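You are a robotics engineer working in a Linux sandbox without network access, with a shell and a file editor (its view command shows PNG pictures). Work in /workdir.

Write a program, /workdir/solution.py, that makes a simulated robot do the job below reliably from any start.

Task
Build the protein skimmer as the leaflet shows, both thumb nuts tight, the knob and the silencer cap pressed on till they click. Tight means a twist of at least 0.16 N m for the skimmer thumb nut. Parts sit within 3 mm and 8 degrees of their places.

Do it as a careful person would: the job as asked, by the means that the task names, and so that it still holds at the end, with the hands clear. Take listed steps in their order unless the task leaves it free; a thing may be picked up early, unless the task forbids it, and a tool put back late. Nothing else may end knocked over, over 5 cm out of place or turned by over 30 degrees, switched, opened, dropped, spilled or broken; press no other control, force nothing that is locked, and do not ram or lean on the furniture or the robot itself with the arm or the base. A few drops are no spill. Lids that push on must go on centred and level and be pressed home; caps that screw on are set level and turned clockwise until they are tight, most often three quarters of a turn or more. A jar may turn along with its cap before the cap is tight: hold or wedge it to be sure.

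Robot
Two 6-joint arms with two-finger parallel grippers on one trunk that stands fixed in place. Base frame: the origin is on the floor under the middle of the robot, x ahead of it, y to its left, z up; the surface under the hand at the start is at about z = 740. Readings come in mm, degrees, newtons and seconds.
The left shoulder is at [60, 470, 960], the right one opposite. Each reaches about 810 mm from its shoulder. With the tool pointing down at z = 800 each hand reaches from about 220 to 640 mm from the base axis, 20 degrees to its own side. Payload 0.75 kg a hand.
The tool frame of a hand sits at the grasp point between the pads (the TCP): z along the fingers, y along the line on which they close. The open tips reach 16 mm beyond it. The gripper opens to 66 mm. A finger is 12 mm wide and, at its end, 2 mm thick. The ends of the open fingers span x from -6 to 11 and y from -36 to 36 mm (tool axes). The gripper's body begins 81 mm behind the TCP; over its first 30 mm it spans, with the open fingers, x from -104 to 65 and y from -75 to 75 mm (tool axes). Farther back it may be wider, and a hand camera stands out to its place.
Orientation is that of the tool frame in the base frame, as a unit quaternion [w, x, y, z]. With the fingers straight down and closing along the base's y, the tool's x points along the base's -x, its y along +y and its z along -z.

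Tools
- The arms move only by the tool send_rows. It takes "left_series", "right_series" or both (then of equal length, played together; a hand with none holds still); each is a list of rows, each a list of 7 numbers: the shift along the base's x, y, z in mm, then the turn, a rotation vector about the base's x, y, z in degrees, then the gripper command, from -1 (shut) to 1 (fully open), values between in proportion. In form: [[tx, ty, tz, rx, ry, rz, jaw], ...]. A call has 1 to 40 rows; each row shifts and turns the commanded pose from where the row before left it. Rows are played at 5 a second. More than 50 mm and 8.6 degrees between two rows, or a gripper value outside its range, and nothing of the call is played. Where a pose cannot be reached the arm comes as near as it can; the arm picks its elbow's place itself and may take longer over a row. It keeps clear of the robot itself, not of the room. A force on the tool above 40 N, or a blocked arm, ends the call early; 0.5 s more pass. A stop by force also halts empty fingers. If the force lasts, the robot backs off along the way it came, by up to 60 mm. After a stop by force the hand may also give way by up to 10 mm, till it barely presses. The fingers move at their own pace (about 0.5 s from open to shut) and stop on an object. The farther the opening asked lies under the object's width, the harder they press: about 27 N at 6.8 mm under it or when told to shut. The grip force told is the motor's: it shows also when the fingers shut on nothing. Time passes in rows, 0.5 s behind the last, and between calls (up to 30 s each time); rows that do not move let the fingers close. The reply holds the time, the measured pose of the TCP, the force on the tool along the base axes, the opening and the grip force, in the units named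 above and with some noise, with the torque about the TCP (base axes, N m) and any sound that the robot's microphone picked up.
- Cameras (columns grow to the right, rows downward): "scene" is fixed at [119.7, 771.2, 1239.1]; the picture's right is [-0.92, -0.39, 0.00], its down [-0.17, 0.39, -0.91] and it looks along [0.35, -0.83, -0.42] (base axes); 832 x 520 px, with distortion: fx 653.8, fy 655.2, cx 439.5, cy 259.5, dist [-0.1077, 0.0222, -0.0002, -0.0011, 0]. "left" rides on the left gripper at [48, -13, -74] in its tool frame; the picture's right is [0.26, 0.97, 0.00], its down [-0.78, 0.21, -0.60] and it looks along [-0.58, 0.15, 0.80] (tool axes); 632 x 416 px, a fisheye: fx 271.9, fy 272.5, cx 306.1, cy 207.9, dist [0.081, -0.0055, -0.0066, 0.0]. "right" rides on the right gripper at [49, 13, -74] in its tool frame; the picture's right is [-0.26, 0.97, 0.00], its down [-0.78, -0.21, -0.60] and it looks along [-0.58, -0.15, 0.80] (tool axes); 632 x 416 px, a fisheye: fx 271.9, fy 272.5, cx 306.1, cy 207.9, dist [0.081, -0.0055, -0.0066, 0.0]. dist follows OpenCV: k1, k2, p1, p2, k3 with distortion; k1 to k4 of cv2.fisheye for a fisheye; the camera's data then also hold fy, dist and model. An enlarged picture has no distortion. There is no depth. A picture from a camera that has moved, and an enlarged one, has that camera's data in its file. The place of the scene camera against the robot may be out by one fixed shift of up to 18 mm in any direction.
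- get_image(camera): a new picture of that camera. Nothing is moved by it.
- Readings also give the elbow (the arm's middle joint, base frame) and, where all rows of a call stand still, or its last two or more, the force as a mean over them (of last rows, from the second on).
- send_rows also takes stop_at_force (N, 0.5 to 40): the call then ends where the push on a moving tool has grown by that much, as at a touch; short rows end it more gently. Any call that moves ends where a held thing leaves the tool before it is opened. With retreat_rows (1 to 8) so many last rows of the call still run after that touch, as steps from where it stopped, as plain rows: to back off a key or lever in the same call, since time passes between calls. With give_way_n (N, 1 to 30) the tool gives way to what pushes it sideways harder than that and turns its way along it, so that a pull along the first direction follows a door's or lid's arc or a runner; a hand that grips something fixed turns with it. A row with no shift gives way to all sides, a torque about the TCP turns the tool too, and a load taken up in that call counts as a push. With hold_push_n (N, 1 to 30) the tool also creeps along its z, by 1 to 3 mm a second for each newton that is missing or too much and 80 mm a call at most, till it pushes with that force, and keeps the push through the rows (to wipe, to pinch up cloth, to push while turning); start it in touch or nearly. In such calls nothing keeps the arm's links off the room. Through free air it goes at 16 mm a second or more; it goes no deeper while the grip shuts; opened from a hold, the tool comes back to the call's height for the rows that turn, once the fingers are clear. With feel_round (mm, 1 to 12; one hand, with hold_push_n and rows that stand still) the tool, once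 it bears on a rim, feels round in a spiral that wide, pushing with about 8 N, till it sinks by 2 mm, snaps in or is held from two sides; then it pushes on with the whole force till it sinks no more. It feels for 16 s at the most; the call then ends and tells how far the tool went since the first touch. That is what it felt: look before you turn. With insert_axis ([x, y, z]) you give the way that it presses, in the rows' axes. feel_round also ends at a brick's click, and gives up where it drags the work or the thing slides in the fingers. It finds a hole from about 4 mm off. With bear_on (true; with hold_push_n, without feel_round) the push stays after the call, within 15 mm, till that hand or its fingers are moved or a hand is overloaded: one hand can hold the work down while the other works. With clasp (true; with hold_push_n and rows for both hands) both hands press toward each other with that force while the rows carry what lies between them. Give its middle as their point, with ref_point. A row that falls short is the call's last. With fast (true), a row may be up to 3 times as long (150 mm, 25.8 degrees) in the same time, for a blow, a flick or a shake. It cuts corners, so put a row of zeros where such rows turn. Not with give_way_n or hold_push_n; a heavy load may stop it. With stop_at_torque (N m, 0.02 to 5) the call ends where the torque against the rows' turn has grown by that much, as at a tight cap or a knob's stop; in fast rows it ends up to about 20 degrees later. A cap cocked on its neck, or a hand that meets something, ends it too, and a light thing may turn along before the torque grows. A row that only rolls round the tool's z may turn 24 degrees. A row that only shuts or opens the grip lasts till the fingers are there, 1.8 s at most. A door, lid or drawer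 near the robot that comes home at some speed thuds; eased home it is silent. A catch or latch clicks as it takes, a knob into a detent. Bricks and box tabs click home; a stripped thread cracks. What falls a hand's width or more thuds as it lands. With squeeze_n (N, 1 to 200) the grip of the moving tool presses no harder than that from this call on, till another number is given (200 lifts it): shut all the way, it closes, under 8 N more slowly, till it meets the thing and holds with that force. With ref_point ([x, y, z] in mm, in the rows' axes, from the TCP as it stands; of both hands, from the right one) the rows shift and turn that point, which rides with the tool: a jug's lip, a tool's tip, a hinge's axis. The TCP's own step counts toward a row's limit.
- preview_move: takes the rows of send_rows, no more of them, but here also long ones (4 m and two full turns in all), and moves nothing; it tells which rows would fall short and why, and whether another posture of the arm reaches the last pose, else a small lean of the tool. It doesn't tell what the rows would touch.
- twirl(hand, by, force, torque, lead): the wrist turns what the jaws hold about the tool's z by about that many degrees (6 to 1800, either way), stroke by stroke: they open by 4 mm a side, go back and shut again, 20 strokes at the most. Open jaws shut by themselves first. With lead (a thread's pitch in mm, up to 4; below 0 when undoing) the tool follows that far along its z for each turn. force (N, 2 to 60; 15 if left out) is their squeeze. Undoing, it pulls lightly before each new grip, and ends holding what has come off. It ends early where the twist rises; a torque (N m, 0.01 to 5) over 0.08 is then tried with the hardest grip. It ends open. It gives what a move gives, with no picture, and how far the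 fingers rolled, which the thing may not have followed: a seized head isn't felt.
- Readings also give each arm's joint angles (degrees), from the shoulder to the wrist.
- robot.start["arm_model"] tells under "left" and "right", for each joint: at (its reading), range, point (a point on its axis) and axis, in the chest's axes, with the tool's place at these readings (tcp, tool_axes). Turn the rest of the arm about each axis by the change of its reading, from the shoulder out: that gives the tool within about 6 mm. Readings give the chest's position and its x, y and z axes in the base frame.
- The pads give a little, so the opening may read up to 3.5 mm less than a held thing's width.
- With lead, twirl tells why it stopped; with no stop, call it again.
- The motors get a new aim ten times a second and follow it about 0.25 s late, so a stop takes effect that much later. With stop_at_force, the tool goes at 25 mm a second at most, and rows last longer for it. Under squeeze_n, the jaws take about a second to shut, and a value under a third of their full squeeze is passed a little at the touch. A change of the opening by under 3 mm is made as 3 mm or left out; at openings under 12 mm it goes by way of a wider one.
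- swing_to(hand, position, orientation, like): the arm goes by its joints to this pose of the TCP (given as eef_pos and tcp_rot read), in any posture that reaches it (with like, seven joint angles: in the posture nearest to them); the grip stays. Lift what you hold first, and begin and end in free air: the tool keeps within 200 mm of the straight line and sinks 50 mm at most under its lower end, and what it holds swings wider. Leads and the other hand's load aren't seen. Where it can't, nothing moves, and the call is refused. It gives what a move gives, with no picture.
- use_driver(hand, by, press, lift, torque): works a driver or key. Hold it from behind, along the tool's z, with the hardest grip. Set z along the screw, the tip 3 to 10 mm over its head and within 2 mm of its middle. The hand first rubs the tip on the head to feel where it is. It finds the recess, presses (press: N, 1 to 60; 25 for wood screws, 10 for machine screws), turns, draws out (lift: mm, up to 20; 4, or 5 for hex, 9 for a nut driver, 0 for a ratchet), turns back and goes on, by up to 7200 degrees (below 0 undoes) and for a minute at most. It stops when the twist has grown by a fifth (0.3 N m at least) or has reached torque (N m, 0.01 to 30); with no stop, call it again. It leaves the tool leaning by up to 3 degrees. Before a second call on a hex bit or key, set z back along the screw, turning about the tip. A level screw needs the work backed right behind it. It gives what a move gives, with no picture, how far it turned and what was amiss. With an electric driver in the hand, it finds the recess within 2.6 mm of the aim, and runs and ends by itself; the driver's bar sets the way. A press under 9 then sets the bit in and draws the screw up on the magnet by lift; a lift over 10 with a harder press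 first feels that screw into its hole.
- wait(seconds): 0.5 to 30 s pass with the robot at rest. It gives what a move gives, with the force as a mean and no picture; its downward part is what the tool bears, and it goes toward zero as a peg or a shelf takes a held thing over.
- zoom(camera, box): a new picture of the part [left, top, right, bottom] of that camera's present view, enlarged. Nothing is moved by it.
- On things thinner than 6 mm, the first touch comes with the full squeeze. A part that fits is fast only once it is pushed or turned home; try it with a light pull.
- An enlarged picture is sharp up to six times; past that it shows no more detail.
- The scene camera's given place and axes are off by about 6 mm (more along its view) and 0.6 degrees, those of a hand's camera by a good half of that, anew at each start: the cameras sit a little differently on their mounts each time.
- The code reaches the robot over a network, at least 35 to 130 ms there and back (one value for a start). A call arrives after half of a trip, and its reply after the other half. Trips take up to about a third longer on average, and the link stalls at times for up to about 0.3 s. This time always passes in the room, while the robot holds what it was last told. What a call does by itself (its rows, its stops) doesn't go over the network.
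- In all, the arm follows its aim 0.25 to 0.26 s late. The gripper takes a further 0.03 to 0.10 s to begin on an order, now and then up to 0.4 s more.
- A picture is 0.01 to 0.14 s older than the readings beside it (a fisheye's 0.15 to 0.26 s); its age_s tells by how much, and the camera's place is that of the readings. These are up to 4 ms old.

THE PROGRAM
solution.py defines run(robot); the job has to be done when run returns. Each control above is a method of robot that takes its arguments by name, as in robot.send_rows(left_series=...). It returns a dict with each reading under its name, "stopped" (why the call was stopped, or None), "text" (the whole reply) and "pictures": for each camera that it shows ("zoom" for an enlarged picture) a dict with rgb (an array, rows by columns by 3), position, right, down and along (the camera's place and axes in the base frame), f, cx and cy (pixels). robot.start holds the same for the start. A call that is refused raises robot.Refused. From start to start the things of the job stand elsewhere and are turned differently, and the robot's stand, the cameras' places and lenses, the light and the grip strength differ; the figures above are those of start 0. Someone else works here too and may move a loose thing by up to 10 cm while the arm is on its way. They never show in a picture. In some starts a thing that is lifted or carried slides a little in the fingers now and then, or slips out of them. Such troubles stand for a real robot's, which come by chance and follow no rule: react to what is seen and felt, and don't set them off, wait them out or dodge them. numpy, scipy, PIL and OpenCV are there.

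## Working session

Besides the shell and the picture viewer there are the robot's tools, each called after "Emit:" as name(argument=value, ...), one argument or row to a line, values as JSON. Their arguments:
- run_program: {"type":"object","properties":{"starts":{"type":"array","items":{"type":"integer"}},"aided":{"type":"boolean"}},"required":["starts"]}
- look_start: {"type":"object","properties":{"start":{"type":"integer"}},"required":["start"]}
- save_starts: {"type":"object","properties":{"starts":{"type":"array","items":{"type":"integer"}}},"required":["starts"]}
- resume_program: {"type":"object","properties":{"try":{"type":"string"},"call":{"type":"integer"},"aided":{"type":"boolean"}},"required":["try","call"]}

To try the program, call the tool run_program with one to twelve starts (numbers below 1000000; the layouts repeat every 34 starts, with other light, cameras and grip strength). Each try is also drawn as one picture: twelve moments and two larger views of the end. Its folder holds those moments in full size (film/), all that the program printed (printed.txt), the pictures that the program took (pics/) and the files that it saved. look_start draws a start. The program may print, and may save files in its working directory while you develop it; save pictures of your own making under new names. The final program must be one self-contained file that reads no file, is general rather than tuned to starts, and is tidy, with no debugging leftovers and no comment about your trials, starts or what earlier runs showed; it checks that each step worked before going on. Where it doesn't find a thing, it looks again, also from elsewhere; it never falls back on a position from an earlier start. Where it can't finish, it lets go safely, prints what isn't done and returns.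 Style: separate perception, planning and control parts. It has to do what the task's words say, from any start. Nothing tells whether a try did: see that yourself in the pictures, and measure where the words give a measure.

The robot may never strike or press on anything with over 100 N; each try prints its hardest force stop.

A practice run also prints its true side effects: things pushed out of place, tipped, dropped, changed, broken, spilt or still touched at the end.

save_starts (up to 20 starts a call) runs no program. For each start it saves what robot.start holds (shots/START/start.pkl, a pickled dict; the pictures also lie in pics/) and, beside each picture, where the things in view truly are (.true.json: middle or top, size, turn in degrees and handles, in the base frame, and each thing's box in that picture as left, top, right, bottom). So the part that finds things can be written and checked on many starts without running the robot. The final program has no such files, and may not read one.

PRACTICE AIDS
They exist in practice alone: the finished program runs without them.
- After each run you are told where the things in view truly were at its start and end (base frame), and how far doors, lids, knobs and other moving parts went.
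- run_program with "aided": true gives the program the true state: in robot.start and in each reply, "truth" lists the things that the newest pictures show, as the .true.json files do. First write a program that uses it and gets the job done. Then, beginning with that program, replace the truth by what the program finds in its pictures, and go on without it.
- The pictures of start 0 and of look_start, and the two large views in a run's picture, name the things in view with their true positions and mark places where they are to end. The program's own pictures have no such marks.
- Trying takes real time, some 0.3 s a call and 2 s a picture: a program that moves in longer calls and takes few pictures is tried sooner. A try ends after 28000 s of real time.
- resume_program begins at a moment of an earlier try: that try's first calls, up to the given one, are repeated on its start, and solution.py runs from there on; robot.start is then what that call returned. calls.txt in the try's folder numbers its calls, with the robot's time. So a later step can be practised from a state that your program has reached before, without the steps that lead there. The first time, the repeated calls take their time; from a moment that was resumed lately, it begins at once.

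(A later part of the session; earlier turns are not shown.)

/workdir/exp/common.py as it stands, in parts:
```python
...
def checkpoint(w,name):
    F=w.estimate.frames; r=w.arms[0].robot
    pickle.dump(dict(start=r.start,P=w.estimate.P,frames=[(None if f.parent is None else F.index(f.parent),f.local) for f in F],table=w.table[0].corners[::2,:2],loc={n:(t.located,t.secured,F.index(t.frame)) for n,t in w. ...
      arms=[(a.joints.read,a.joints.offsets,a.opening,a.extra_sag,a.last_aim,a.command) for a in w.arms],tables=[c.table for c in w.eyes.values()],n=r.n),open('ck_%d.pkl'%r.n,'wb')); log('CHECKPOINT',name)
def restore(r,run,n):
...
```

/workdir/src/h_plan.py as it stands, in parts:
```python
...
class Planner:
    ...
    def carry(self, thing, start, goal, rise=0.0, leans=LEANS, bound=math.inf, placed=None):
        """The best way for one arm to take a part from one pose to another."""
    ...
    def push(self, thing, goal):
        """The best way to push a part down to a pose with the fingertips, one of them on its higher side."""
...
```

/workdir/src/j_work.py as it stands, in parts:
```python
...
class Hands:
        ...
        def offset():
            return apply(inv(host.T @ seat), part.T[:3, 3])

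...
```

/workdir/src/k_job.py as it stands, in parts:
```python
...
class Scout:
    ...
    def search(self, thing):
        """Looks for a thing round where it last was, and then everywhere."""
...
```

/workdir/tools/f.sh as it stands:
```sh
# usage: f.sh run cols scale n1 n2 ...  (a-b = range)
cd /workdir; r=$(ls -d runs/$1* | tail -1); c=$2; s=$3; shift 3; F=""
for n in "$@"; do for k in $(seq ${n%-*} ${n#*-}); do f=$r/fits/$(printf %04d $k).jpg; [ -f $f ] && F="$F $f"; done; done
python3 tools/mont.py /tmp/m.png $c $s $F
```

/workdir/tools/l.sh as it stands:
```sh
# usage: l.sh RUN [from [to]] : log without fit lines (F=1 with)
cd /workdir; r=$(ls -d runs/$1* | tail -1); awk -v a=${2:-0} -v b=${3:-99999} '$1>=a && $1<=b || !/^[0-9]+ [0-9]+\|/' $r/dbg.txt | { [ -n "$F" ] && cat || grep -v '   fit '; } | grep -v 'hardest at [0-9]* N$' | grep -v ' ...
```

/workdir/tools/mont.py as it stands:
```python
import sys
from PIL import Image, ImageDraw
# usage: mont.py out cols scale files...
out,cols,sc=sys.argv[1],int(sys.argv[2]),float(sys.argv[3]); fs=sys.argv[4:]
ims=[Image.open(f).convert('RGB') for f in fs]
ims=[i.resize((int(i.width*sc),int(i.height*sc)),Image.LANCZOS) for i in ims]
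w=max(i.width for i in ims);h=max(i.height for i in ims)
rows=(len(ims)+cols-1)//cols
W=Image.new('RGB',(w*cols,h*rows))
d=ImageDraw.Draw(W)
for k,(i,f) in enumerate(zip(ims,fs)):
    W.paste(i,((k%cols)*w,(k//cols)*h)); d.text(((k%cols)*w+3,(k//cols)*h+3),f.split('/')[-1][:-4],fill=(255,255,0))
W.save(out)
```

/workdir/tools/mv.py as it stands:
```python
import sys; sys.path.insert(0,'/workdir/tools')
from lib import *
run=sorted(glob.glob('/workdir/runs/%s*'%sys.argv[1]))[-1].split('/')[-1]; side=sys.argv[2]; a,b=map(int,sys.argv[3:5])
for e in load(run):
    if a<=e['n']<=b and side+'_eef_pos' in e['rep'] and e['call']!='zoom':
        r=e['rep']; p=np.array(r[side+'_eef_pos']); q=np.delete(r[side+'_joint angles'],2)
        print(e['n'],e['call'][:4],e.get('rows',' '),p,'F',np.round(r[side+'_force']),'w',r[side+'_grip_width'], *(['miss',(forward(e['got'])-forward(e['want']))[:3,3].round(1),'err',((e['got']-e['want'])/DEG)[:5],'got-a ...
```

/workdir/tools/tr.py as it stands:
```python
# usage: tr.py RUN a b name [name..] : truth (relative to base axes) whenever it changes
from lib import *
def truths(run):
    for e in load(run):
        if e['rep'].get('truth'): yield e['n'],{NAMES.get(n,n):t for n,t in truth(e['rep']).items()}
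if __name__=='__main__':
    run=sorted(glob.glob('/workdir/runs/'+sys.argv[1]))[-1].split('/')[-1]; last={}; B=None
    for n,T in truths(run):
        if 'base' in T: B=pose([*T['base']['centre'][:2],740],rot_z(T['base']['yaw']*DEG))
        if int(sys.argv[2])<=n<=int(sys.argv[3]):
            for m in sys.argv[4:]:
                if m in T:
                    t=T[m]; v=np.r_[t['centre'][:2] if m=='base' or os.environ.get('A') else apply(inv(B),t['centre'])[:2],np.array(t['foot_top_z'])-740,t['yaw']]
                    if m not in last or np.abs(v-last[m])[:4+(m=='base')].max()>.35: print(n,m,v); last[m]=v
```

```bash
cd /workdir; cat > tools/sum.py <<'E'
# usage: sum.py RUNPREFIX : compact table of fitted/pushed offsets per start
import sys,glob,re
for d in sorted(glob.glob('/workdir/runs/'+sys.argv[1]+'*'),key=lambda d:int(re.findall(r'start(\d+)',d)[0])):
    print('==',d.split('/')[-1]); line=''; pecks=0
    for l in open(d+'/dbg.txt'):
        if '|' not in l: line+=' '+l.strip()[:100]; continue
        n,t=l.split('|',1); t=' '.join(t.split()); n=n.split()[0]
        if t.startswith('CHECKPOINT'): print(line); line=n+' '+t[11:]+':'
        elif t.startswith('aligned'): pecks+=1
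        elif t.startswith(('FITTED','PUSHED')):
            v=[float(x) for x in re.findall(r'-?\d+\.\d*',t)]; line+=' %s%s(%.1f %+.1f t%.0f%s)'%(t[0],pecks or '',(v[0]**2+v[1]**2)**.5,v[2],v[3],' to%.1f'%v[4] if len(v)>4 else ''); pecks=0
        elif t.startswith('pick'): m=re.search(r'(left|right) lean (\S+) cost (\S+)',t); line+=' %s%s/%s'%(m[1][0],m[2],m[3])
        elif t.startswith(('TROUBLE','GAVE','ALL','in fit','in push','Trace')): line+=' <'+n+' '+t.replace('TROUBLE ','').replace('the ','').split(';')[0][:60]+'>'
        elif t.startswith('twists'): line+=' '+t
        elif 'heard' in t: line+=' *'+t.split('heard')[1][:8].strip(': /')
    print(line)
E
for k in 1 6 8 10; do python3 tools/sum.py "028_start$k/" 2>/dev/null | grep -v '^==' >/dev/null; done; python3 tools/sum.py 028_start | awk '/^==/{p=($2~/start(1|6|8|10)$/)} p'
```

```text
== 028_start1

85 surveyed: r0/0.0 r-10/0.5 l35/3.5
152 0 large seal: l0/2.0 F1(1.2 +9.4 t0) P(1.0 +0.3 t0 to1.4)
205 1 pump: l0/0.8 F1(1.1 +0.6 t1)
238 2 bubble plate: l0/0.1 F1(0.4 +0.9 t2)
270 3 body tube: l0/0.0 <370 in fit: body tube does not go in> <370 body tube does not go in> F17(1.0 -0.0 t0)
425 4 cone plate: l20/0.6 F1(0.2 +0.4 t0)
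462 5 first nut: r0/1.3 F1(0.6 +6.1 t0) twists [0.39 0.44] 23.4
589 6 second nut: l0/0.1 F1(1.0 +5.6 t0) twists [0.3 0.49] 23.1
720 7 air pipe: r0/0.0 F3(0.3 +9.2 t0) P(0.1 +3.7 t0 to0.4) P(0.4 +1.9 t0 to0.3) P(0.1 +2.8 t1 to0.3) P(0.2 +1.7 t1 to0.5)
880 8 outlet pipe: r20/0.5 F2(4.6 +1.3 t1) P(0.2 -0.2 t1 to0.3)
967 9 silencer: r10/0.2 F1(0.7 -1.1 t0) P(0.6 -1.1 t1 to-0.4)
1020 10 knob: r20/0.7 F1(0.8 +2.2 t0) *snap P(0.3 +1.1 t1 to0.9)
1079 11 foam: r0/0.6 F1(0.7 +0.2 t0)
1111 12 silencer cap: r0/0.3 F2(0.3 +1.6 t0) *snap P(0.1 +0.3 t0 to0.3)
1168 13 neck tube: r10/0.1 F1(0.6 +1.1 t0)
1200 14 small seal: l0/3.5 F1(0.5 +44.8 t6) P(0.2 -0.2 t1 to-0.3)
1256 15 collection cup: r10/0.3 F1(0.9 +0.2 t0)
1291 16 cup lid: r10/0.3 F1(0.4 -0.4 t0) P(0.3 -0.5 t0 to-0.5)
1346 end: <1346 ALL DONE>
== 028_start6

85 surveyed: l0/0.0 r28/2.0
123 0 large seal: l0/2.0 F1(0.6 +9.2 t0) P(0.2 +0.1 t0 to-1.0)
177 1 pump: l0/0.5 F1(0.4 +0.2 t0)
210 2 bubble plate: l10/0.4 F1(0.2 +0.7 t1)
245 3 body tube: l0/0.0 F2(0.5 +0.1 t0)
293 4 cone plate: l0/0.1 F1(1.0 +0.4 t1)
331 5 first nut: l0/0.1 F1(0.2 +5.9 t0) twists [0.14 0.33 0.41] 23.2
464 6 second nut: l35/3.4 <467 second nut is not where it was> r-35/4.8 r0/0.1 F1(0.2 +6.1 t0) twists [0.27 0.45] 23.2
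647 7 air pipe: r28/1.3 F3(0.4 +1.2 t0) P(0.4 +2.2 t0 to-0.0) P(0.4 +2.0 t0 to-0.1) P(0.4 +2.0 t0 to-0.7)
785 8 outlet pipe: r20/0.5 F2(1.3 +0.3 t0) P(0.3 +0.4 t0 to-1.3)
874 9 silencer: r20/1.0 F3(0.4 -1.8 t1) P(0.3 -1.5 t10 to-4.6) P(0.7 -2.5 t1 to-6.5) P(0.5 -2.5 t1 to-2.7)
979 10 knob: r0/0.1 F1(0.4 +0.9 t0) *snap P(0.2 -0.4 t0 to-1.5)
1033 11 foam: r20/2.1 <1045 stopped in row 1 (right hand): held thing left tool> r20/2.1 <1066 stopped in row 1 (right hand): held thing left tool> r20/2.0 F1(1.0 +0.3 t0)
1105 12 silencer cap: r20/1.2 F5(0.6 +1.4 t1) *snap P(0.2 +0.3 t0 to-0.7)
1187 13 neck tube: r10/0.1 F1(0.6 +0.3 t0)
1218 14 small seal: l0/3.2 F1(1.3 +48.3 t1) P(1.1 +47.2 t4 to46.8) P(0.7 +37.1 t16 to37.0) P(0.6 -0.3 t0 to-0.9)
1338 15 collection cup: r20/0.5 F2(0.6 +0.5 t1)
1379 16 cup lid: r10/0.4 F2(0.2 -0.5 t0) P(0.3 -0.5 t0 to-1.4)
1442 end: <1442 ALL DONE>
== 028_start8

85 surveyed: r20/0.6 r0/0.0 r0/0.0 l35/2.4
165 0 large seal: l0/2.0 F1(1.1 +9.5 t0) P(0.7 +0.2 t0 to-0.9)
219 1 pump: l0/0.4 F1(0.2 +0.3 t0)
256 2 bubble plate: l0/0.1 F1(0.3 +0.5 t1)
286 3 body tube: r0/0.0 F2(0.5 +0.1 t0)
333 4 cone plate: l0/0.1 F1(0.3 +0.3 t0)
370 5 first nut: r35/2.9 r0/0.1 F1(0.3 +6.1 t0) twists [0.36 0.48] 23.3
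521 6 second nut: l35/2.2 l0/0.1 F1(0.1 +6.0 t0) twists [0.44 0.37] 23.8
679 7 air pipe: r10/0.2 F5(0.4 +1.8 t0) P(0.4 +0.4 t0 to-0.3)
794 8 outlet pipe: r20/0.5 F5(1.8 +5.7 t0) P(0.3 -0.8 t0 to-0.6)
897 9 silencer: r0/0.0 F1(0.9 -0.4 t1) P(0.7 -0.8 t1 to-0.4)
955 10 knob: r10/0.5 *snap F1(0.3 +1.4 t0)
988 11 foam: r0/0.6 <996 stopped in row 1 (right hand): held thing left tool> r0/0.6 F1(0.7 +0.2 t0)
1037 12 silencer cap: r28/1.5 F2(0.4 +1.4 t0) *snap P(0.1 +0.1 t0 to-0.3)
1095 13 neck tube: r10/0.1 F1(0.6 +0.5 t0)
1133 14 small seal: l0/3.2 F1(0.5 +48.2 t0) P(0.3 -0.7 t0 to-0.6)
1188 15 collection cup: r10/0.5 F1(1.0 +0.5 t0)
1224 16 cup lid: r10/0.3 F1(0.4 -0.3 t0) P(0.4 -0.4 t0 to-0.4)
1277 end: <1277 ALL DONE>
== 028_start10

85 surveyed: l20/0.9 <88 pump is not where it was> l10/0.1 l0/0.0 r28/1.5
164 0 large seal: l0/2.0 F1(0.8 +9.7 t0) P(0.6 +0.4 t0 to-0.5)
220 1 pump: l0/0.4 F1(0.2 +0.4 t1)
251 2 bubble plate: l0/0.1 F1(0.5 +1.0 t2)
285 3 body tube: l10/0.1 F2(0.6 +0.1 t0)
335 4 cone plate: l10/0.1 F1(0.8 +0.5 t0)
368 5 first nut: r46/4.5 r0/1.7 F1(1.2 +6.5 t0) twists [0.35 0.21] 23.8
522 6 second nut: r0/0.1 F2(0.5 +5.6 t0) twists [0.37 0.2 ] 23.8
667 7 air pipe: r20/1.0 F10(0.3 +1.2 t0) P(1.7 +2.5 t1 to-0.4) P(2.4 +1.8 t1 to-0.5) P(0.5 +2.2 t0 to-0.6) P(0.4 +2.2 t0 to-0.5)
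885 8 outlet pipe: r10/0.1 F5(1.0 +7.2 t0) P(0.3 +0.6 t1 to1.1)
980 9 silencer: r20/0.6 F1(2.3 -1.5 t0) P(0.7 -1.6 t1 to-1.3)
1031 10 knob: r0/0.1 *snap F1(0.2 -0.0 t0)
1063 11 foam: r10/1.9 F1(0.9 +0.3 t0)
1093 12 silencer cap: l0/0.3 F2(0.5 +1.4 t1) *snap P(0.2 +0.2 t1 to1.7)
1154 13 neck tube: r10/0.2 F1(0.5 +0.9 t0)
1186 14 small seal: l10/4.0 <1195 small seal is not between fingers> l0/4.2 F1(1.2 +48.5 t0) P(0.9 +0.3 t2 to0.6)
1259 15 collection cup: r28/1.1 F1(0.8 +0.8 t1)
1296 16 cup lid: r10/0.4 F1(0.2 +1.5 t0) P(0.1 -0.4 t0 to2.6)
1354 end: <1354 ALL DONE>
```

```bash
cd /workdir; F=1 sh tools/l.sh 028_start7 124 176; python3 tools/tr.py 028_start7 124 170 base; python3 tools/mv.py 028_start7 left 128 142; sh tools/f.sh 028_start7 4 0.6 127-152
```

```text
124 176| fit right second nut q0.57 n450 [-0.4 0.8 0.9 -0.1 -0. -0.1]
124 176| pick base left lean 28 cost 1.5
128 187| fit left base q0.68 n450 [-0.3 1.4 -0.3 0.1 0. 0.2]
132 194| at [ 0. -0.15 0.43 0.39 0.11 -0.31]
133 195| width 50.1
136 197| fit left base q0.60 n450 [ 0.4 -0.6 0.5 -0. -0.7 -0. ]
137 199| TEXT send_rows stopped in row 5 (left hand): the held thing left the tool; the commanded pose is now the measured one
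138 200| TROUBLE stopped in row 5 (left hand): the held thing left the tool; the commanded pose is now the measured one
145 209| fit left base q0.26 n450 [70.9 14.9 -1. 0.1 0. -2.9]
148 214| fit left base q0.23 n450 [65.5 15.2 -5.4 0.3 0.8 -5.4]
151 222| fit left base q0.32 n450 [74.2 10.1 -1.5 -0.4 0.2 -2.7]
154 226| fit left base q0.23 n450 [65.1 21.2 -0.7 -0.1 0.4 -7.1]
157 230| fit left base q0.27 n450 [70.8 19.8 -4.1 1.1 0.6 -4.3]
157 230| TROUBLE the skimmer is not found
164 238| fit left base q0.26 n450 [69.3 19. -3.1 0.7 0.2 -4.3]
167 243| fit left base q0.22 n450 [66.2 15.4 -4.6 0.3 0.6 -5.4]
170 250| fit left base q0.26 n450 [70.5 12. -3.4 -0.5 0.6 -0.2]
173 254| fit left base q0.21 n450 [68.9 10.5 -3.7 -0.2 0.6 0.4]
176 258| fit left base q0.28 n450 [70.9 19.8 -4.7 1.1 0.4 -3.9]
176 258| TROUBLE the skimmer is not found
124 base [451.   8.   0. 144. -97.]
134 base [448.  12.  14. 160. -96.]
135 base [448.  12.  14. 161. -96.]
137 base [414.  13.   0. 144. -92.]
129 send 3 [432.7   3.  906.5] F [ 0. -1.  3.] w 62.4 miss [-1.1 -1.8 -0.4] err [-0.32  0.28 -0.33  0.47  0.23] got-aim [ 0.78 -0.24  0.44]
130 send 1 [432.    4.4 907.9] F [  5. -10.  -3.] w 62.4 miss [-1.8 -0.5  1. ] err [-0.19 -0.13  0.02  0.02  0.24] got-aim [2.24 0.12 0.45]
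131 send 1 [434.2   3.8 908. ] F [-6.  7. -0.] w 62.4 miss [ 0.4 -1.   1.1] err [-0.02 -0.14  0.17  0.15 -0.49] got-aim [ 0.33  1.14 -0.22]
132 send 17 [432.8   3.9 773. ] F [-6. 10.  4.] w 62.4 miss [ 0.  -0.2  0.4] err [-0.01  0.1  -0.35 -0.25  0.44] got-aim [0.56 0.68 0.52]
133 send   [433.3   3.5 772.9] F [-5.  6.  4.] w 50.1 q [ 58.3  51.3  69.6 -31.6  43.6  70. ]
134 send 4 [431.1   7.9 787.9] F [  2.  -2. -12.] w 50.1 miss [ -2.3   4.3 -10. ] err [ 0.03  0.8   0.25 -0.19  0.3 ] got-aim [3.17 1.28 0.15]
135 wait   [431.2   7.7 788.4] F [  2.  -4. -12.] w 50.1 q [ 58.3  49.3  69.8 -30.1  46.3  68.3]
137 send   [320.4  -4.7 798.2] F [-2.  6.  0.] w 0.0 q [ 70.4  42.9  80.4 -33.9  50.6  89.4]
138 swin   [320.8  -3.9 798.3] F [-1.  2. -1.] w 0.0 q [ 70.4  42.9  80.4 -33.9  50.8  89.4]
139 send 2 [320.7  -3.4 798.4] F [-2.  4. -1.] w 0.0 miss [-0.1  0.5  0.1] err [-0.02  0.02 -0.06 -0.02  0.24] got-aim [1.36 0.44 0.18]
140 send 3 [321.4  -4.4 817.8] F [ 2. -3. -5.] w 0.0 miss [ 0.6 -1.1  2.9] err [-0.01 -0.3   0.01  0.16 -0.11] got-aim [ 1.92  1.   -0.28]
141 send 2 [321.4  -4.5 818.1] F [ 2. -3. -5.] w 0.0 q [ 70.4  40.8  80.1 -33.2  52.6  88.3]
142 send 2 [321.5  -4.6 818.7] F [ 0. -3. -6.] w 0.0 q [ 70.4  40.8  80.  -33.2  52.6  88.3]
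```

View /tmp/m.png

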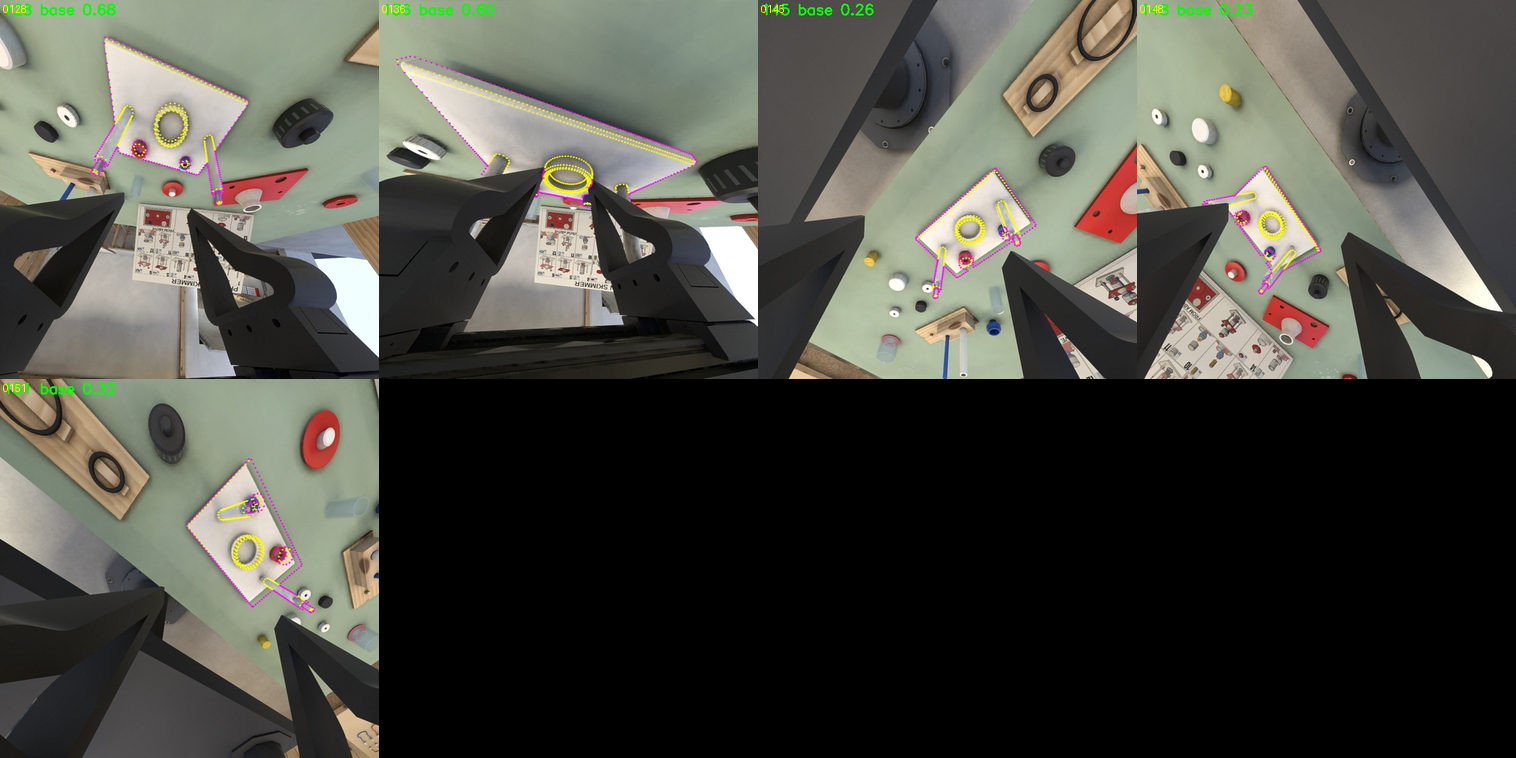

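```bash
cd /workdir
sh tools/l.sh 028_start9 150 208; python3 tools/tr.py 028_start9 150 208 'large seal'; sh tools/f.sh 028_start9 3 0.8 174-188
```

```text
152 223| FITTED large seal [0.56 1.27 8.93] tilt 1.0 False
152 223| push large seal right lean 0
152 223| TROUBLE the left arm finds no free way back
164 244| push large seal right lean 0
176 260| sink 0.0 [-0.6 0.4 5.16] [-5. -6.3 4.2]
177 262| sink 0.0 [-0.14 0.46 0.71] [-2.9 -2.8 4.8]
178 263| sink 0.0 [-0.03 0.24 -0.11] [2.7 4.7 3.4]
179 264| sink 5.0 [-0.01 0.15 -0.21] [-1.2 -1.7 6.5]
180 265| sink 10.0 [ 0.02 0.43 -0.87] [-0.7 0.7 12.1]
181 266| sink 15.0 [ 0.04 0.34 -1.04] [-2.8 -2.8 17.2]
182 268| sink 20.0 [ 0.24 0.23 -1.2 ] [ 2.5 6.6 22.3]
188 272| PUSHED large seal [0.16 1.03 4.13] tilt 11.6 True to -0.6
188 272| push large seal right lean 0
197 281| sink 0.0 [-0.11 0.12 1.26] [1.2 2.1 3.2]
198 282| sink 0.0 [-0.29 -0.24 0.27] [0.1 0.8 1.9]
199 284| sink 5.0 [-0.23 -0.36 -0.65] [-1.1 -1.9 6.4]
200 285| sink 10.0 [-0.05 -0.11 -0.97] [-2.2 -2.5 14.4]
201 286| sink 15.0 [-0.06 -0.37 -0.99] [ 3.9 6.4 12.1]
202 287| sink 20.0 [ 0.13 -0.08 -1.03] [-5.1 -6.4 20.4]
208 291| PUSHED large seal [0.15 1.07 4.22] tilt 11.6 True to -0.6
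208 291| push large seal right lean 0
150 large seal [  0.84  -9.02  20.    27.   -91.  ]
176 large seal [  0.83 -10.02  17.    28.   -92.  ]
177 large seal [  0.83 -10.02  10.    31.   -93.  ]
180 large seal [  0.83 -10.02   9.    31.   -93.  ]
200 large seal [  0.84  -9.02   9.    31.   -93.  ]
```

View /tmp/m.png

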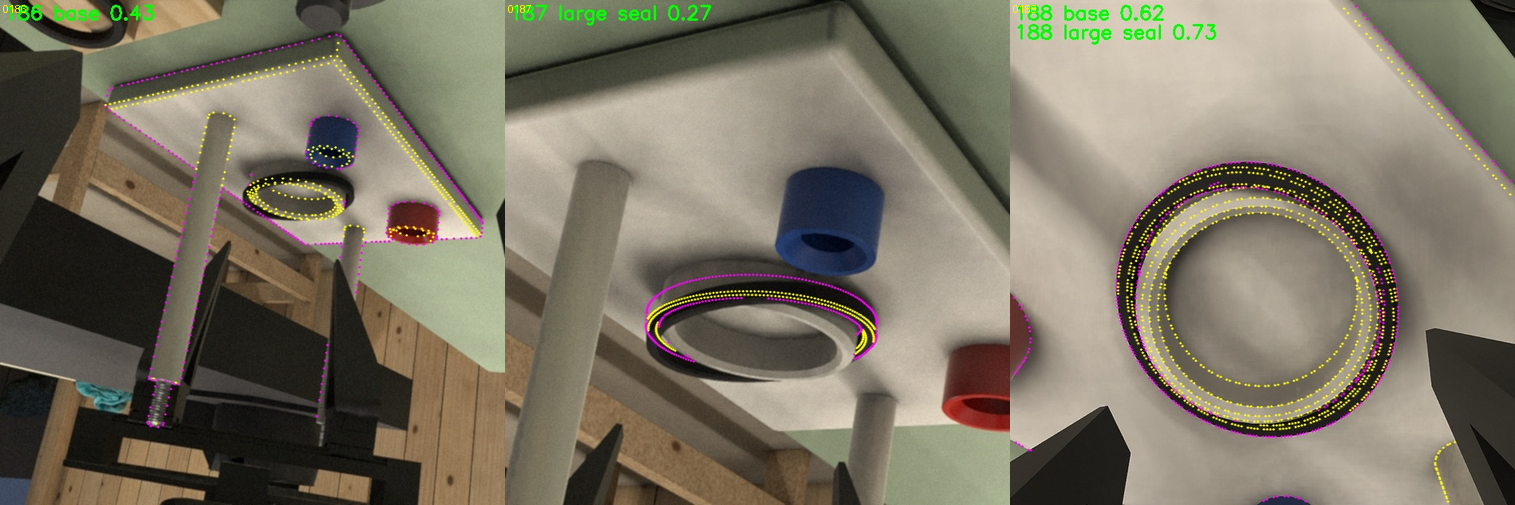

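```bash
cd /workdir; sh tools/l.sh 028_start6 905 979 | grep -v TEXT; python3 tools/tr.py 028_start6 905 979 silencer;  sh tools/l.sh 028_start6 1250 1338| grep -v TEXT; sh tools/f.sh 028_start6 4 0.6 915-960 1270-1312
```

```text
905 1336| measured [-1.27 0.98 10.21] tilt 0.7 F [-1.3 -2.8 1.9]
908 1340| aligned [ 0.33 -1.11] [-0.75 -1.15 14.22]
909 1341| landed [ 0.19 -1.59 11.07] [4.7 5.1 2.1]
910 1343| pushed 1 [ 1.76 -3.31 5.83] [-1.4 -3. 0. ]
913 1344| measured [-0.31 1.23 6.42] tilt 1.4 F [1.9 2.7 2.3]
914 1346| sink 0.0 [ 0.95 -0.32 2.54] [ 8.4 14.3 -0.1]
915 1347| sink 0.0 [-0.31 -0.7 -0.18] [ 8.6 13.8 0.2]
916 1349| sink 0.0 [-0.44 -0.14 -0.29] [-5.7 -8.9 -0.5]
917 1350| sink 5.0 [ 0.04 0.21 -2.62] [-5.7 -9.8 3.9]
923 1355| FITTED silencer [-0.32 0.15 -1.81] tilt 0.7 False
923 1355| push silencer left lean 0
932 1372| sink 0.0 [ 1.04 0.66 -1.16] [ 2.2 -2.4 2.6]
933 1373| sink 5.0 [ 0.71 -0.18 -1.94] [0.5 1. 6.2]
934 1375| sink 10.0 [ 0.36 1.26 -2.02] [ 7.6 -9.2 8.5]
935 1376| sink 15.0 [ 0.64 -0.74 -2.39] [ 2.8 -2.3 17.3]
936 1378| sink 20.0 [ 0.18 1.47 -2.5 ] [ 2.5 -3.5 14.2]
937 1380| sink 25.0 [-3.2 -2.79 -5.12] [-6.6 7.9 20.8]
942 1384| PUSHED silencer [ 0.17 0.29 -1.5 ] tilt 10.1 False to -4.6
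942 1384| push silencer left lean 0
955 1397| sink 0.0 [-0.09 0.99 -1.31] [-3.9 6.5 -0.2]
956 1399| sink 5.0 [ 0.34 -1. -6.67] [-3.7 4.6 0.5]
961 1402| PUSHED silencer [ 0.1 -0.71 -2.53] tilt 0.9 False to -6.5
961 1402| push silencer left lean 0
971 1413| sink 0.0 [ 0.26 0.39 -2.09] [ 2.8 -3.7 -0.3]
972 1415| sink 5.0 [ 0.67 -0.04 -2.77] [ 5.2 -6.6 11.1]
973 1416| sink 10.0 [ 0.27 0.47 -2.8 ] [0.1 1.2 8.6]
974 1417| sink 15.0 [ 0.89 -0.24 -3.01] [-4.2 7.5 15.2]
979 1421| PUSHED silencer [ 0.4 -0.31 -2.52] tilt 0.8 True to -2.7
979 1421| CHECKPOINT 10 knob
979 1421| pick knob right lean 0 cost 0.1
905 silencer [-46.64  36.19 156.   193.    63.  ]
906 silencer [-46.66  37.19 166.   202.    63.  ]
907 silencer [-47.64  36.17 165.   201.    63.  ]
908 silencer [-46.62  35.19 161.   198.    63.  ]
909 silencer [-45.62  35.21 158.   195.    63.  ]
910 silencer [-43.6   34.24 153.   190.    63.  ]
911 silencer [-44.62  35.23 153.   190.    63.  ]
914 silencer [-44.62  35.23 150.   186.    63.  ]
915 silencer [-43.6   34.24 147.   184.    63.  ]
916 silencer [-44.6   34.23 147.   183.    63.  ]
917 silencer [-44.6   34.23 145.   181.    63.  ]
933 silencer [-43.6   34.24 145.   181.    63.  ]
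934 silencer [-45.6   34.21 144.   181.    63.  ]
935 silencer [-43.6   34.24 144.   182.    63.  ]
936 silencer [-45.59  33.21 144.   182.    63.  ]
937 silencer [-42.55  31.26 140.   187.    64.  ]
939 silencer [-42.57  32.26 141.   186.    64.  ]
956 silencer [-41.57  32.28 141.   186.    65.  ]
958 silencer [-42.59  33.26 144.   181.    64.  ]
974 silencer [-42.6   34.26 144.   181.    64.  ]
975 silencer [-42.6   34.26 145.   181.    64.  ]
1255 1758| FITTED small seal [ 1.17 0.67 48.31] tilt 1.3 False
1255 1758| push small seal left lean 0
1268 1778| sink 0.0 [ 0. 0.39 47.33] [0.2 0. 1.8]
1269 1780| sink 0.0 [-0.06 -0.89 46.85] [ 3.5 -5.2 15.4]
1270 1781| sink 5.0 [ 0.23 -0.53 46.84] [-6.5 10.3 3.2]
1271 1782| sink 10.0 [-0.05 0.92 46.58] [ 5.8 -10.7 9. ]
1272 1783| sink 15.0 [ 0.16 0.39 46.38] [-2.2 5. 14.6]
1273 1784| sink 20.0 [ 0.22 0.09 46.27] [-5.6 10.1 18. ]
1274 1786| sink 25.0 [-0.32 0.78 46.29] [-2.1 4.3 16.6]
1279 1789| PUSHED small seal [ 1.02 0.35 47.21] tilt 4.2 False to 46.8
1279 1789| push small seal left lean 0
1293 1810| sink 0.0 [ 0.71 1.47 47.74] [ 9.2 -15.3 3.9]
1294 1811| sink 5.0 [ 0.93 0.66 47.52] [-2.5 7.4 5.5]
1295 1813| sink 10.0 [ 2.18 0.01 46.86] [ 4. -3.9 12.6]
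1296 1814| sink 15.0 [ 2.14 1.98 46.55] [-2.8 6.9 14.2]
1297 1816| sink 20.0 [ 2.35 0.8 46.12] [-5.3 9.7 17.4]
1298 1818| sink 25.0 [ 0.82 2.22 37.39] [ 4.5 -4.2 17.3]
1299 1819| sink 25.0 [ 1.1 2.23 36.72] [ 6.1 -7. 28.1]
1304 1823| PUSHED small seal [-0.34 0.56 37.09] tilt 15.8 False to 37.0
1304 1823| push small seal left lean 0
1317 1844| sink 0.0 [ 0.27 -0.68 35.23] [ 4.3 -5.6 6.8]
1318 1845| sink 0.0 [ 0.15 -0.11 35.01] [ 8.2 -11.4 6.8]
1319 1846| sink 5.0 [ 0.39 -0.2 34.99] [-4.2 8.8 4.2]
1320 1848| sink 10.0 [-0.01 0.9 31.47] [ 5.1 -9.1 15.2]
1321 1849| sink 10.0 [ 0.08 0.62 28.77] [ 2.1 -2.7 15.7]
1322 1850| sink 10.0 [ 0.19 0.24 26.66] [ 2.5 -2. 15. ]
1323 1851| sink 10.0 [ 0.16 0.01 23.37] [ 1.9 -2.4 14.9]
1324 1852| sink 10.0 [ 0.01 0.05 20.78] [ 1.4 -2.4 15.3]
1325 1854| sink 10.0 [ 0.38 -0.01 16.7 ] [ 2.3 -4.6 15.7]
1326 1855| sink 10.0 [ 0.21 0.01 14.1 ] [ 4.2 -5. 15.6]
1327 1856| sink 10.0 [ 0.28 0.05 11.61] [ 3.2 -4.8 14.5]
1328 1857| sink 10.0 [0.08 0.16 7.83] [ 2.1 -4.7 15.3]
1329 1859| sink 10.0 [-0.1 0.37 2.53] [ 4.4 -6.4 15.4]
1330 1860| sink 10.0 [0.2 0.29 0.04] [-3.6 7.3 11.3]
1331 1861| sink 10.0 [ 0.18 0.21 -0.28] [-4.5 8.1 9.9]
1332 1862| sink 15.0 [-0.05 0.29 -0.98] [ 1.2 0.2 13.3]
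1333 1864| sink 20.0 [-0.02 0.08 -1.18] [-1.3 3.5 20.8]
1338 1868| PUSHED small seal [ 0.26 -0.49 -0.31] tilt 0.3 True to -0.9
1338 1868| CHECKPOINT 15 collection cup
1338 1868| pick collection cup right lean 20 cost 0.5
```

View /tmp/m.png

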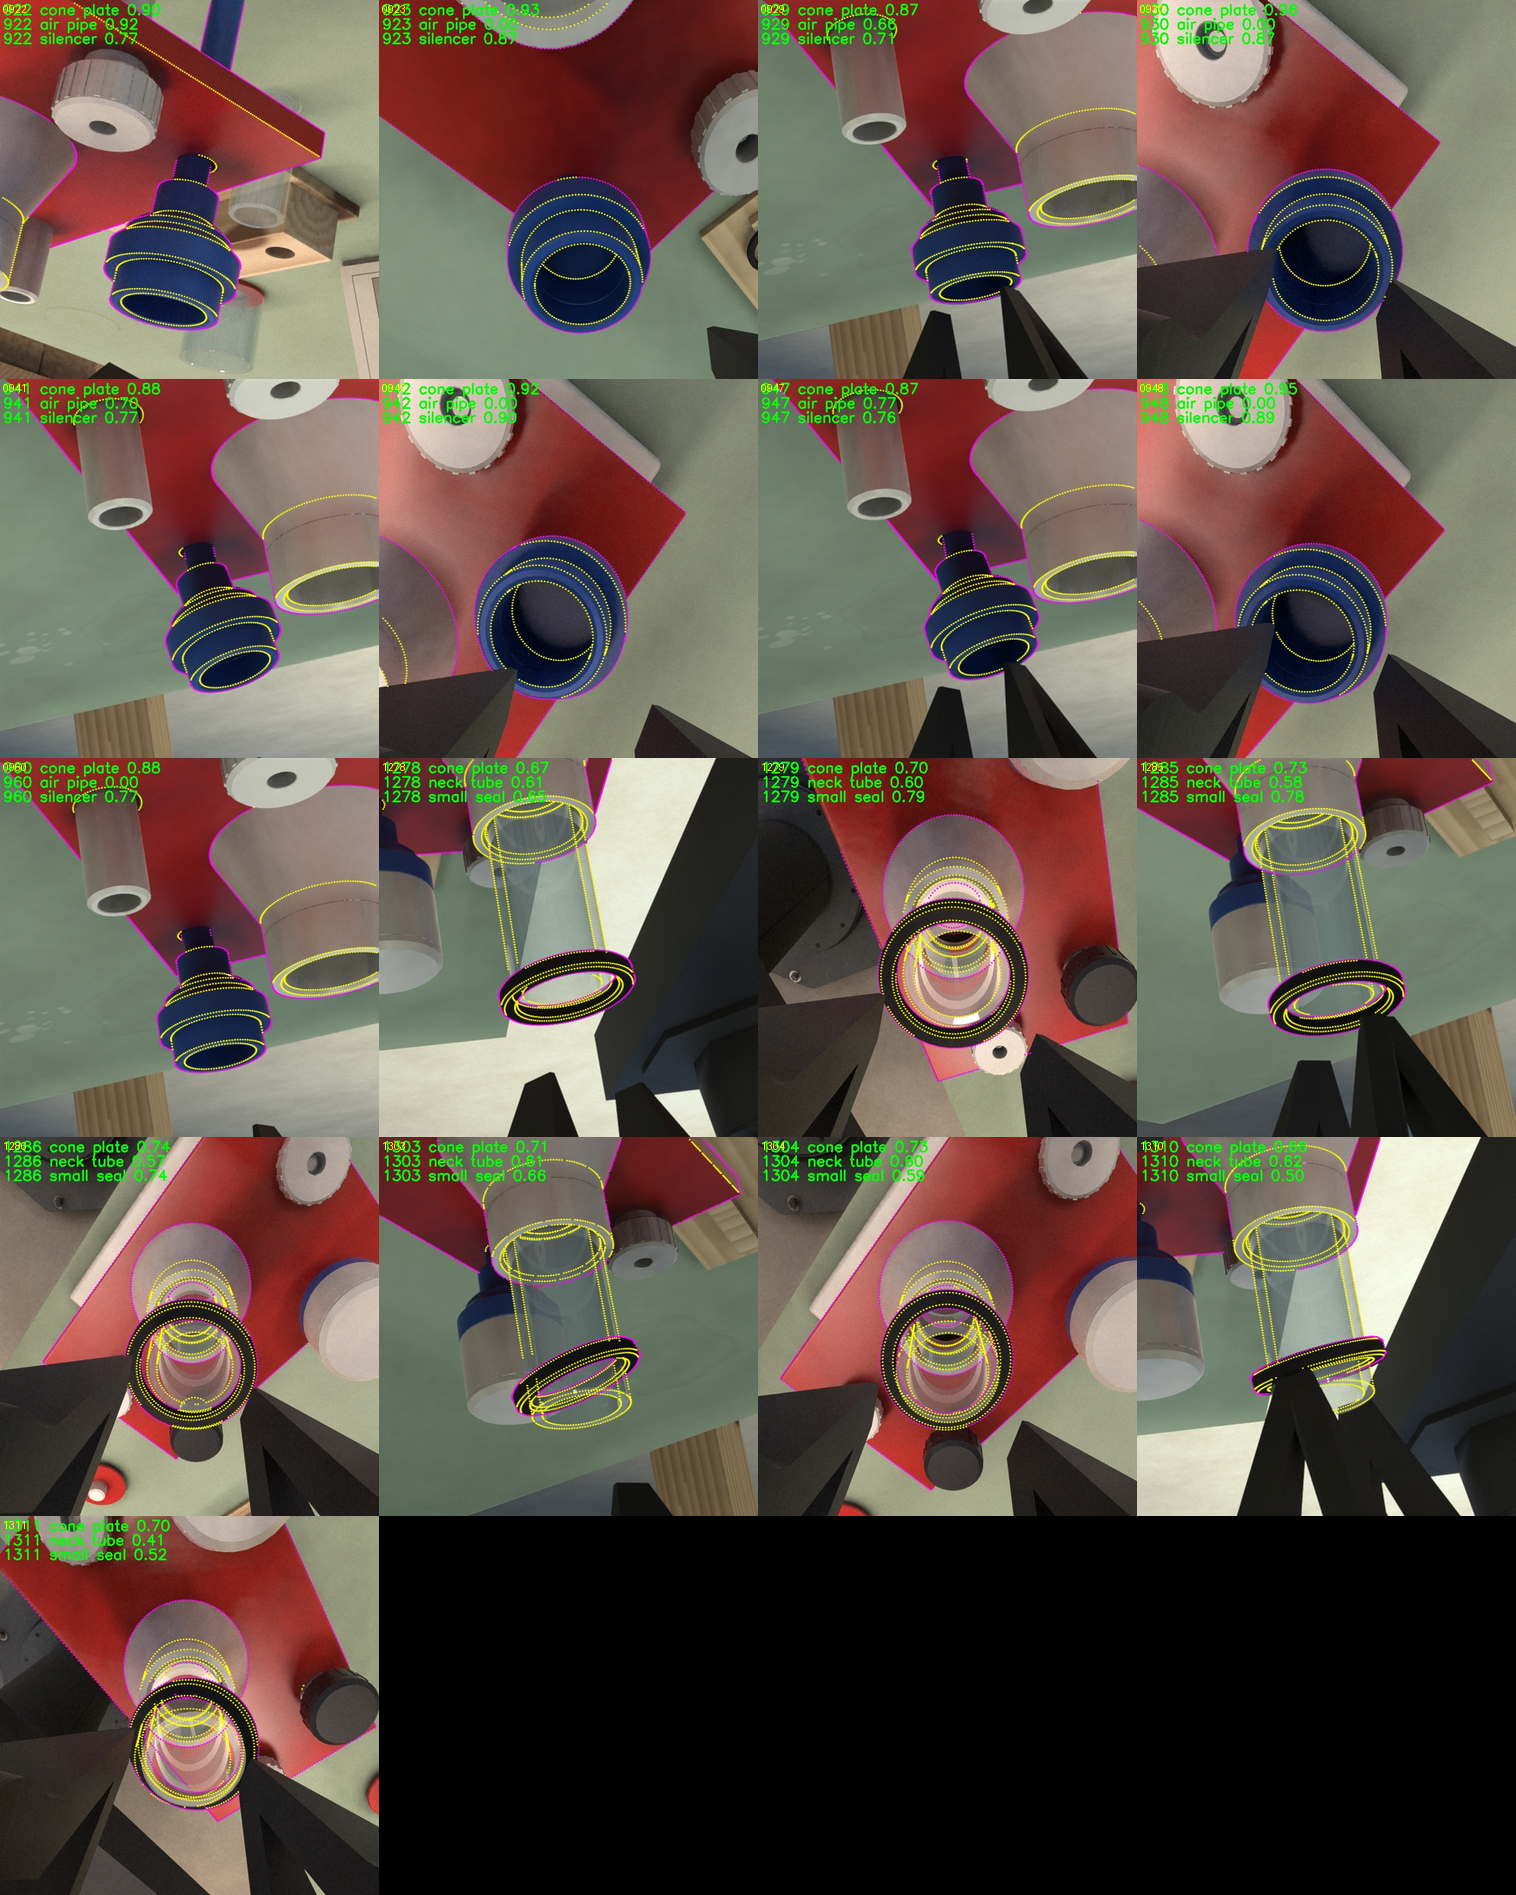

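```bash
cd /workdir
F=1 sh tools/l.sh 028_start6 715 785 | grep -v sink; sh tools/f.sh 028_start6 3 0.8 740-745 783-785
```

```text
716 1118| fit right base q0.48 n450 [ 0.4 -0.4 -0.6 -0. -0.1 0. ]
717 1118| fit right cone plate q0.55 n450 [-0.2 0.2 -0. -0. -0.1 0. ]
717 1118| fit right air pipe q0.89 n178 [ 0.2 0.3 -1.1 -0. -0.1 0.1]
718 1118| fit left cone plate q0.97 n186 [ 0.5 -0. -0.4 -0. -0. 0.2]
718 1118| fit left base q0.60 n105 [-0. 0.1 -0.1 0.1 0.1 -0. ]
718 1118| fit left air pipe q0.54 n126 [-0.1 0.2 -0.9 -0. -0. -0.1]
736 1138| fit right base q0.48 n450 [-0.5 0. -0. 0. 0. -0. ]
737 1138| fit right cone plate q0.59 n450 [-0.1 0.3 -0. -0. -0. 0. ]
737 1138| fit right air pipe q0.92 n177 [-0.1 0.9 0.2 -0.8 0.1 0. ]
738 1138| fit left cone plate q0.98 n179 [ 0.7 0.1 0.1 0. -0. 0.1]
738 1138| fit left base q0.62 n128 [ 0. 0.1 0.3 0.2 -0.2 0. ]
738 1138| fit left air pipe q0.69 n192 [ 0.1 0.1 -1.3 0.2 0.1 -0. ]
738 1138| PUSHED air pipe [-0.36 0.12 2.21] tilt 0.2 True to -0.0
738 1138| push air pipe left lean 0
743 1145| fit right base q0.49 n450 [ 0.3 0.1 -0.1 0. -0. -0. ]
744 1145| fit right cone plate q0.52 n450 [-0.2 0.3 -0.2 -0. -0.1 0. ]
744 1145| fit right air pipe q0.89 n176 [-0.2 0.5 -2.1 0.2 -0. 0. ]
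745 1145| fit left cone plate q0.98 n175 [ 0.2 0.2 -0. 0. -0. 0. ]
745 1145| fit left base q0.59 n107 [ 0.1 0.1 -0. 0.1 0.1 -0. ]
745 1145| fit left air pipe q0.62 n142 [-0.2 0. -1.4 0.1 -0. -0. ]
757 1160| fit right base q0.50 n450 [ 0. 0.3 0.1 0. -0. -0. ]
758 1160| fit right cone plate q0.56 n450 [-0.2 0.3 -0. -0. -0. 0. ]
758 1160| fit right air pipe q0.93 n172 [-0.1 0.9 0.3 -0.8 0.2 0. ]
759 1160| fit left cone plate q0.98 n193 [ 0.5 -0.5 -0.1 -0. -0. 0. ]
759 1160| fit left base q0.61 n125 [-0. -0.1 0.2 0.1 -0.2 -0. ]
759 1160| fit left air pipe q0.69 n194 [ 0.1 0.1 -1.3 0.2 0.1 -0. ]
759 1160| PUSHED air pipe [-0.37 0.09 2.05] tilt 0.4 True to -0.1
759 1160| push air pipe left lean 0
764 1166| fit right base q0.49 n450 [ 0.2 0. 0. 0. -0. -0. ]
765 1166| fit right cone plate q0.56 n450 [-0.2 0.1 0.1 -0. -0.1 0. ]
765 1166| fit right air pipe q0.89 n173 [-0.2 0.5 -1.9 0.2 0. 0. ]
766 1166| fit left cone plate q0.98 n175 [ 0.3 0.3 -0. 0. -0. 0. ]
766 1166| fit left base q0.59 n104 [ 0. 0.3 0.2 0.3 -0. 0. ]
766 1166| fit left air pipe q0.60 n122 [-0.1 0.2 -1.2 0. 0. -0. ]
783 1186| fit right base q0.48 n450 [-0. -0.1 -0.2 0. 0. -0.1]
784 1186| fit right cone plate q0.55 n450 [-0.3 0.4 -0.2 -0. -0.1 0. ]
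784 1186| fit right air pipe q0.91 n175 [-0.2 1. 0.8 -0.9 0.1 0. ]
785 1186| fit left cone plate q0.98 n192 [ 0.2 0.6 0.1 0. -0. 0.1]
785 1186| fit left base q0.60 n130 [ 0. 0.1 0.3 0.1 -0.2 0. ]
785 1186| fit left air pipe q0.69 n197 [ 0.1 0.2 -1.2 0.1 0.1 -0. ]
785 1186| PUSHED air pipe [-0.43 0.06 1.98] tilt 0.3 True to -0.7
785 1186| CHECKPOINT 8 outlet pipe
785 1186| pick outlet pipe right lean 20 cost 0.5
```

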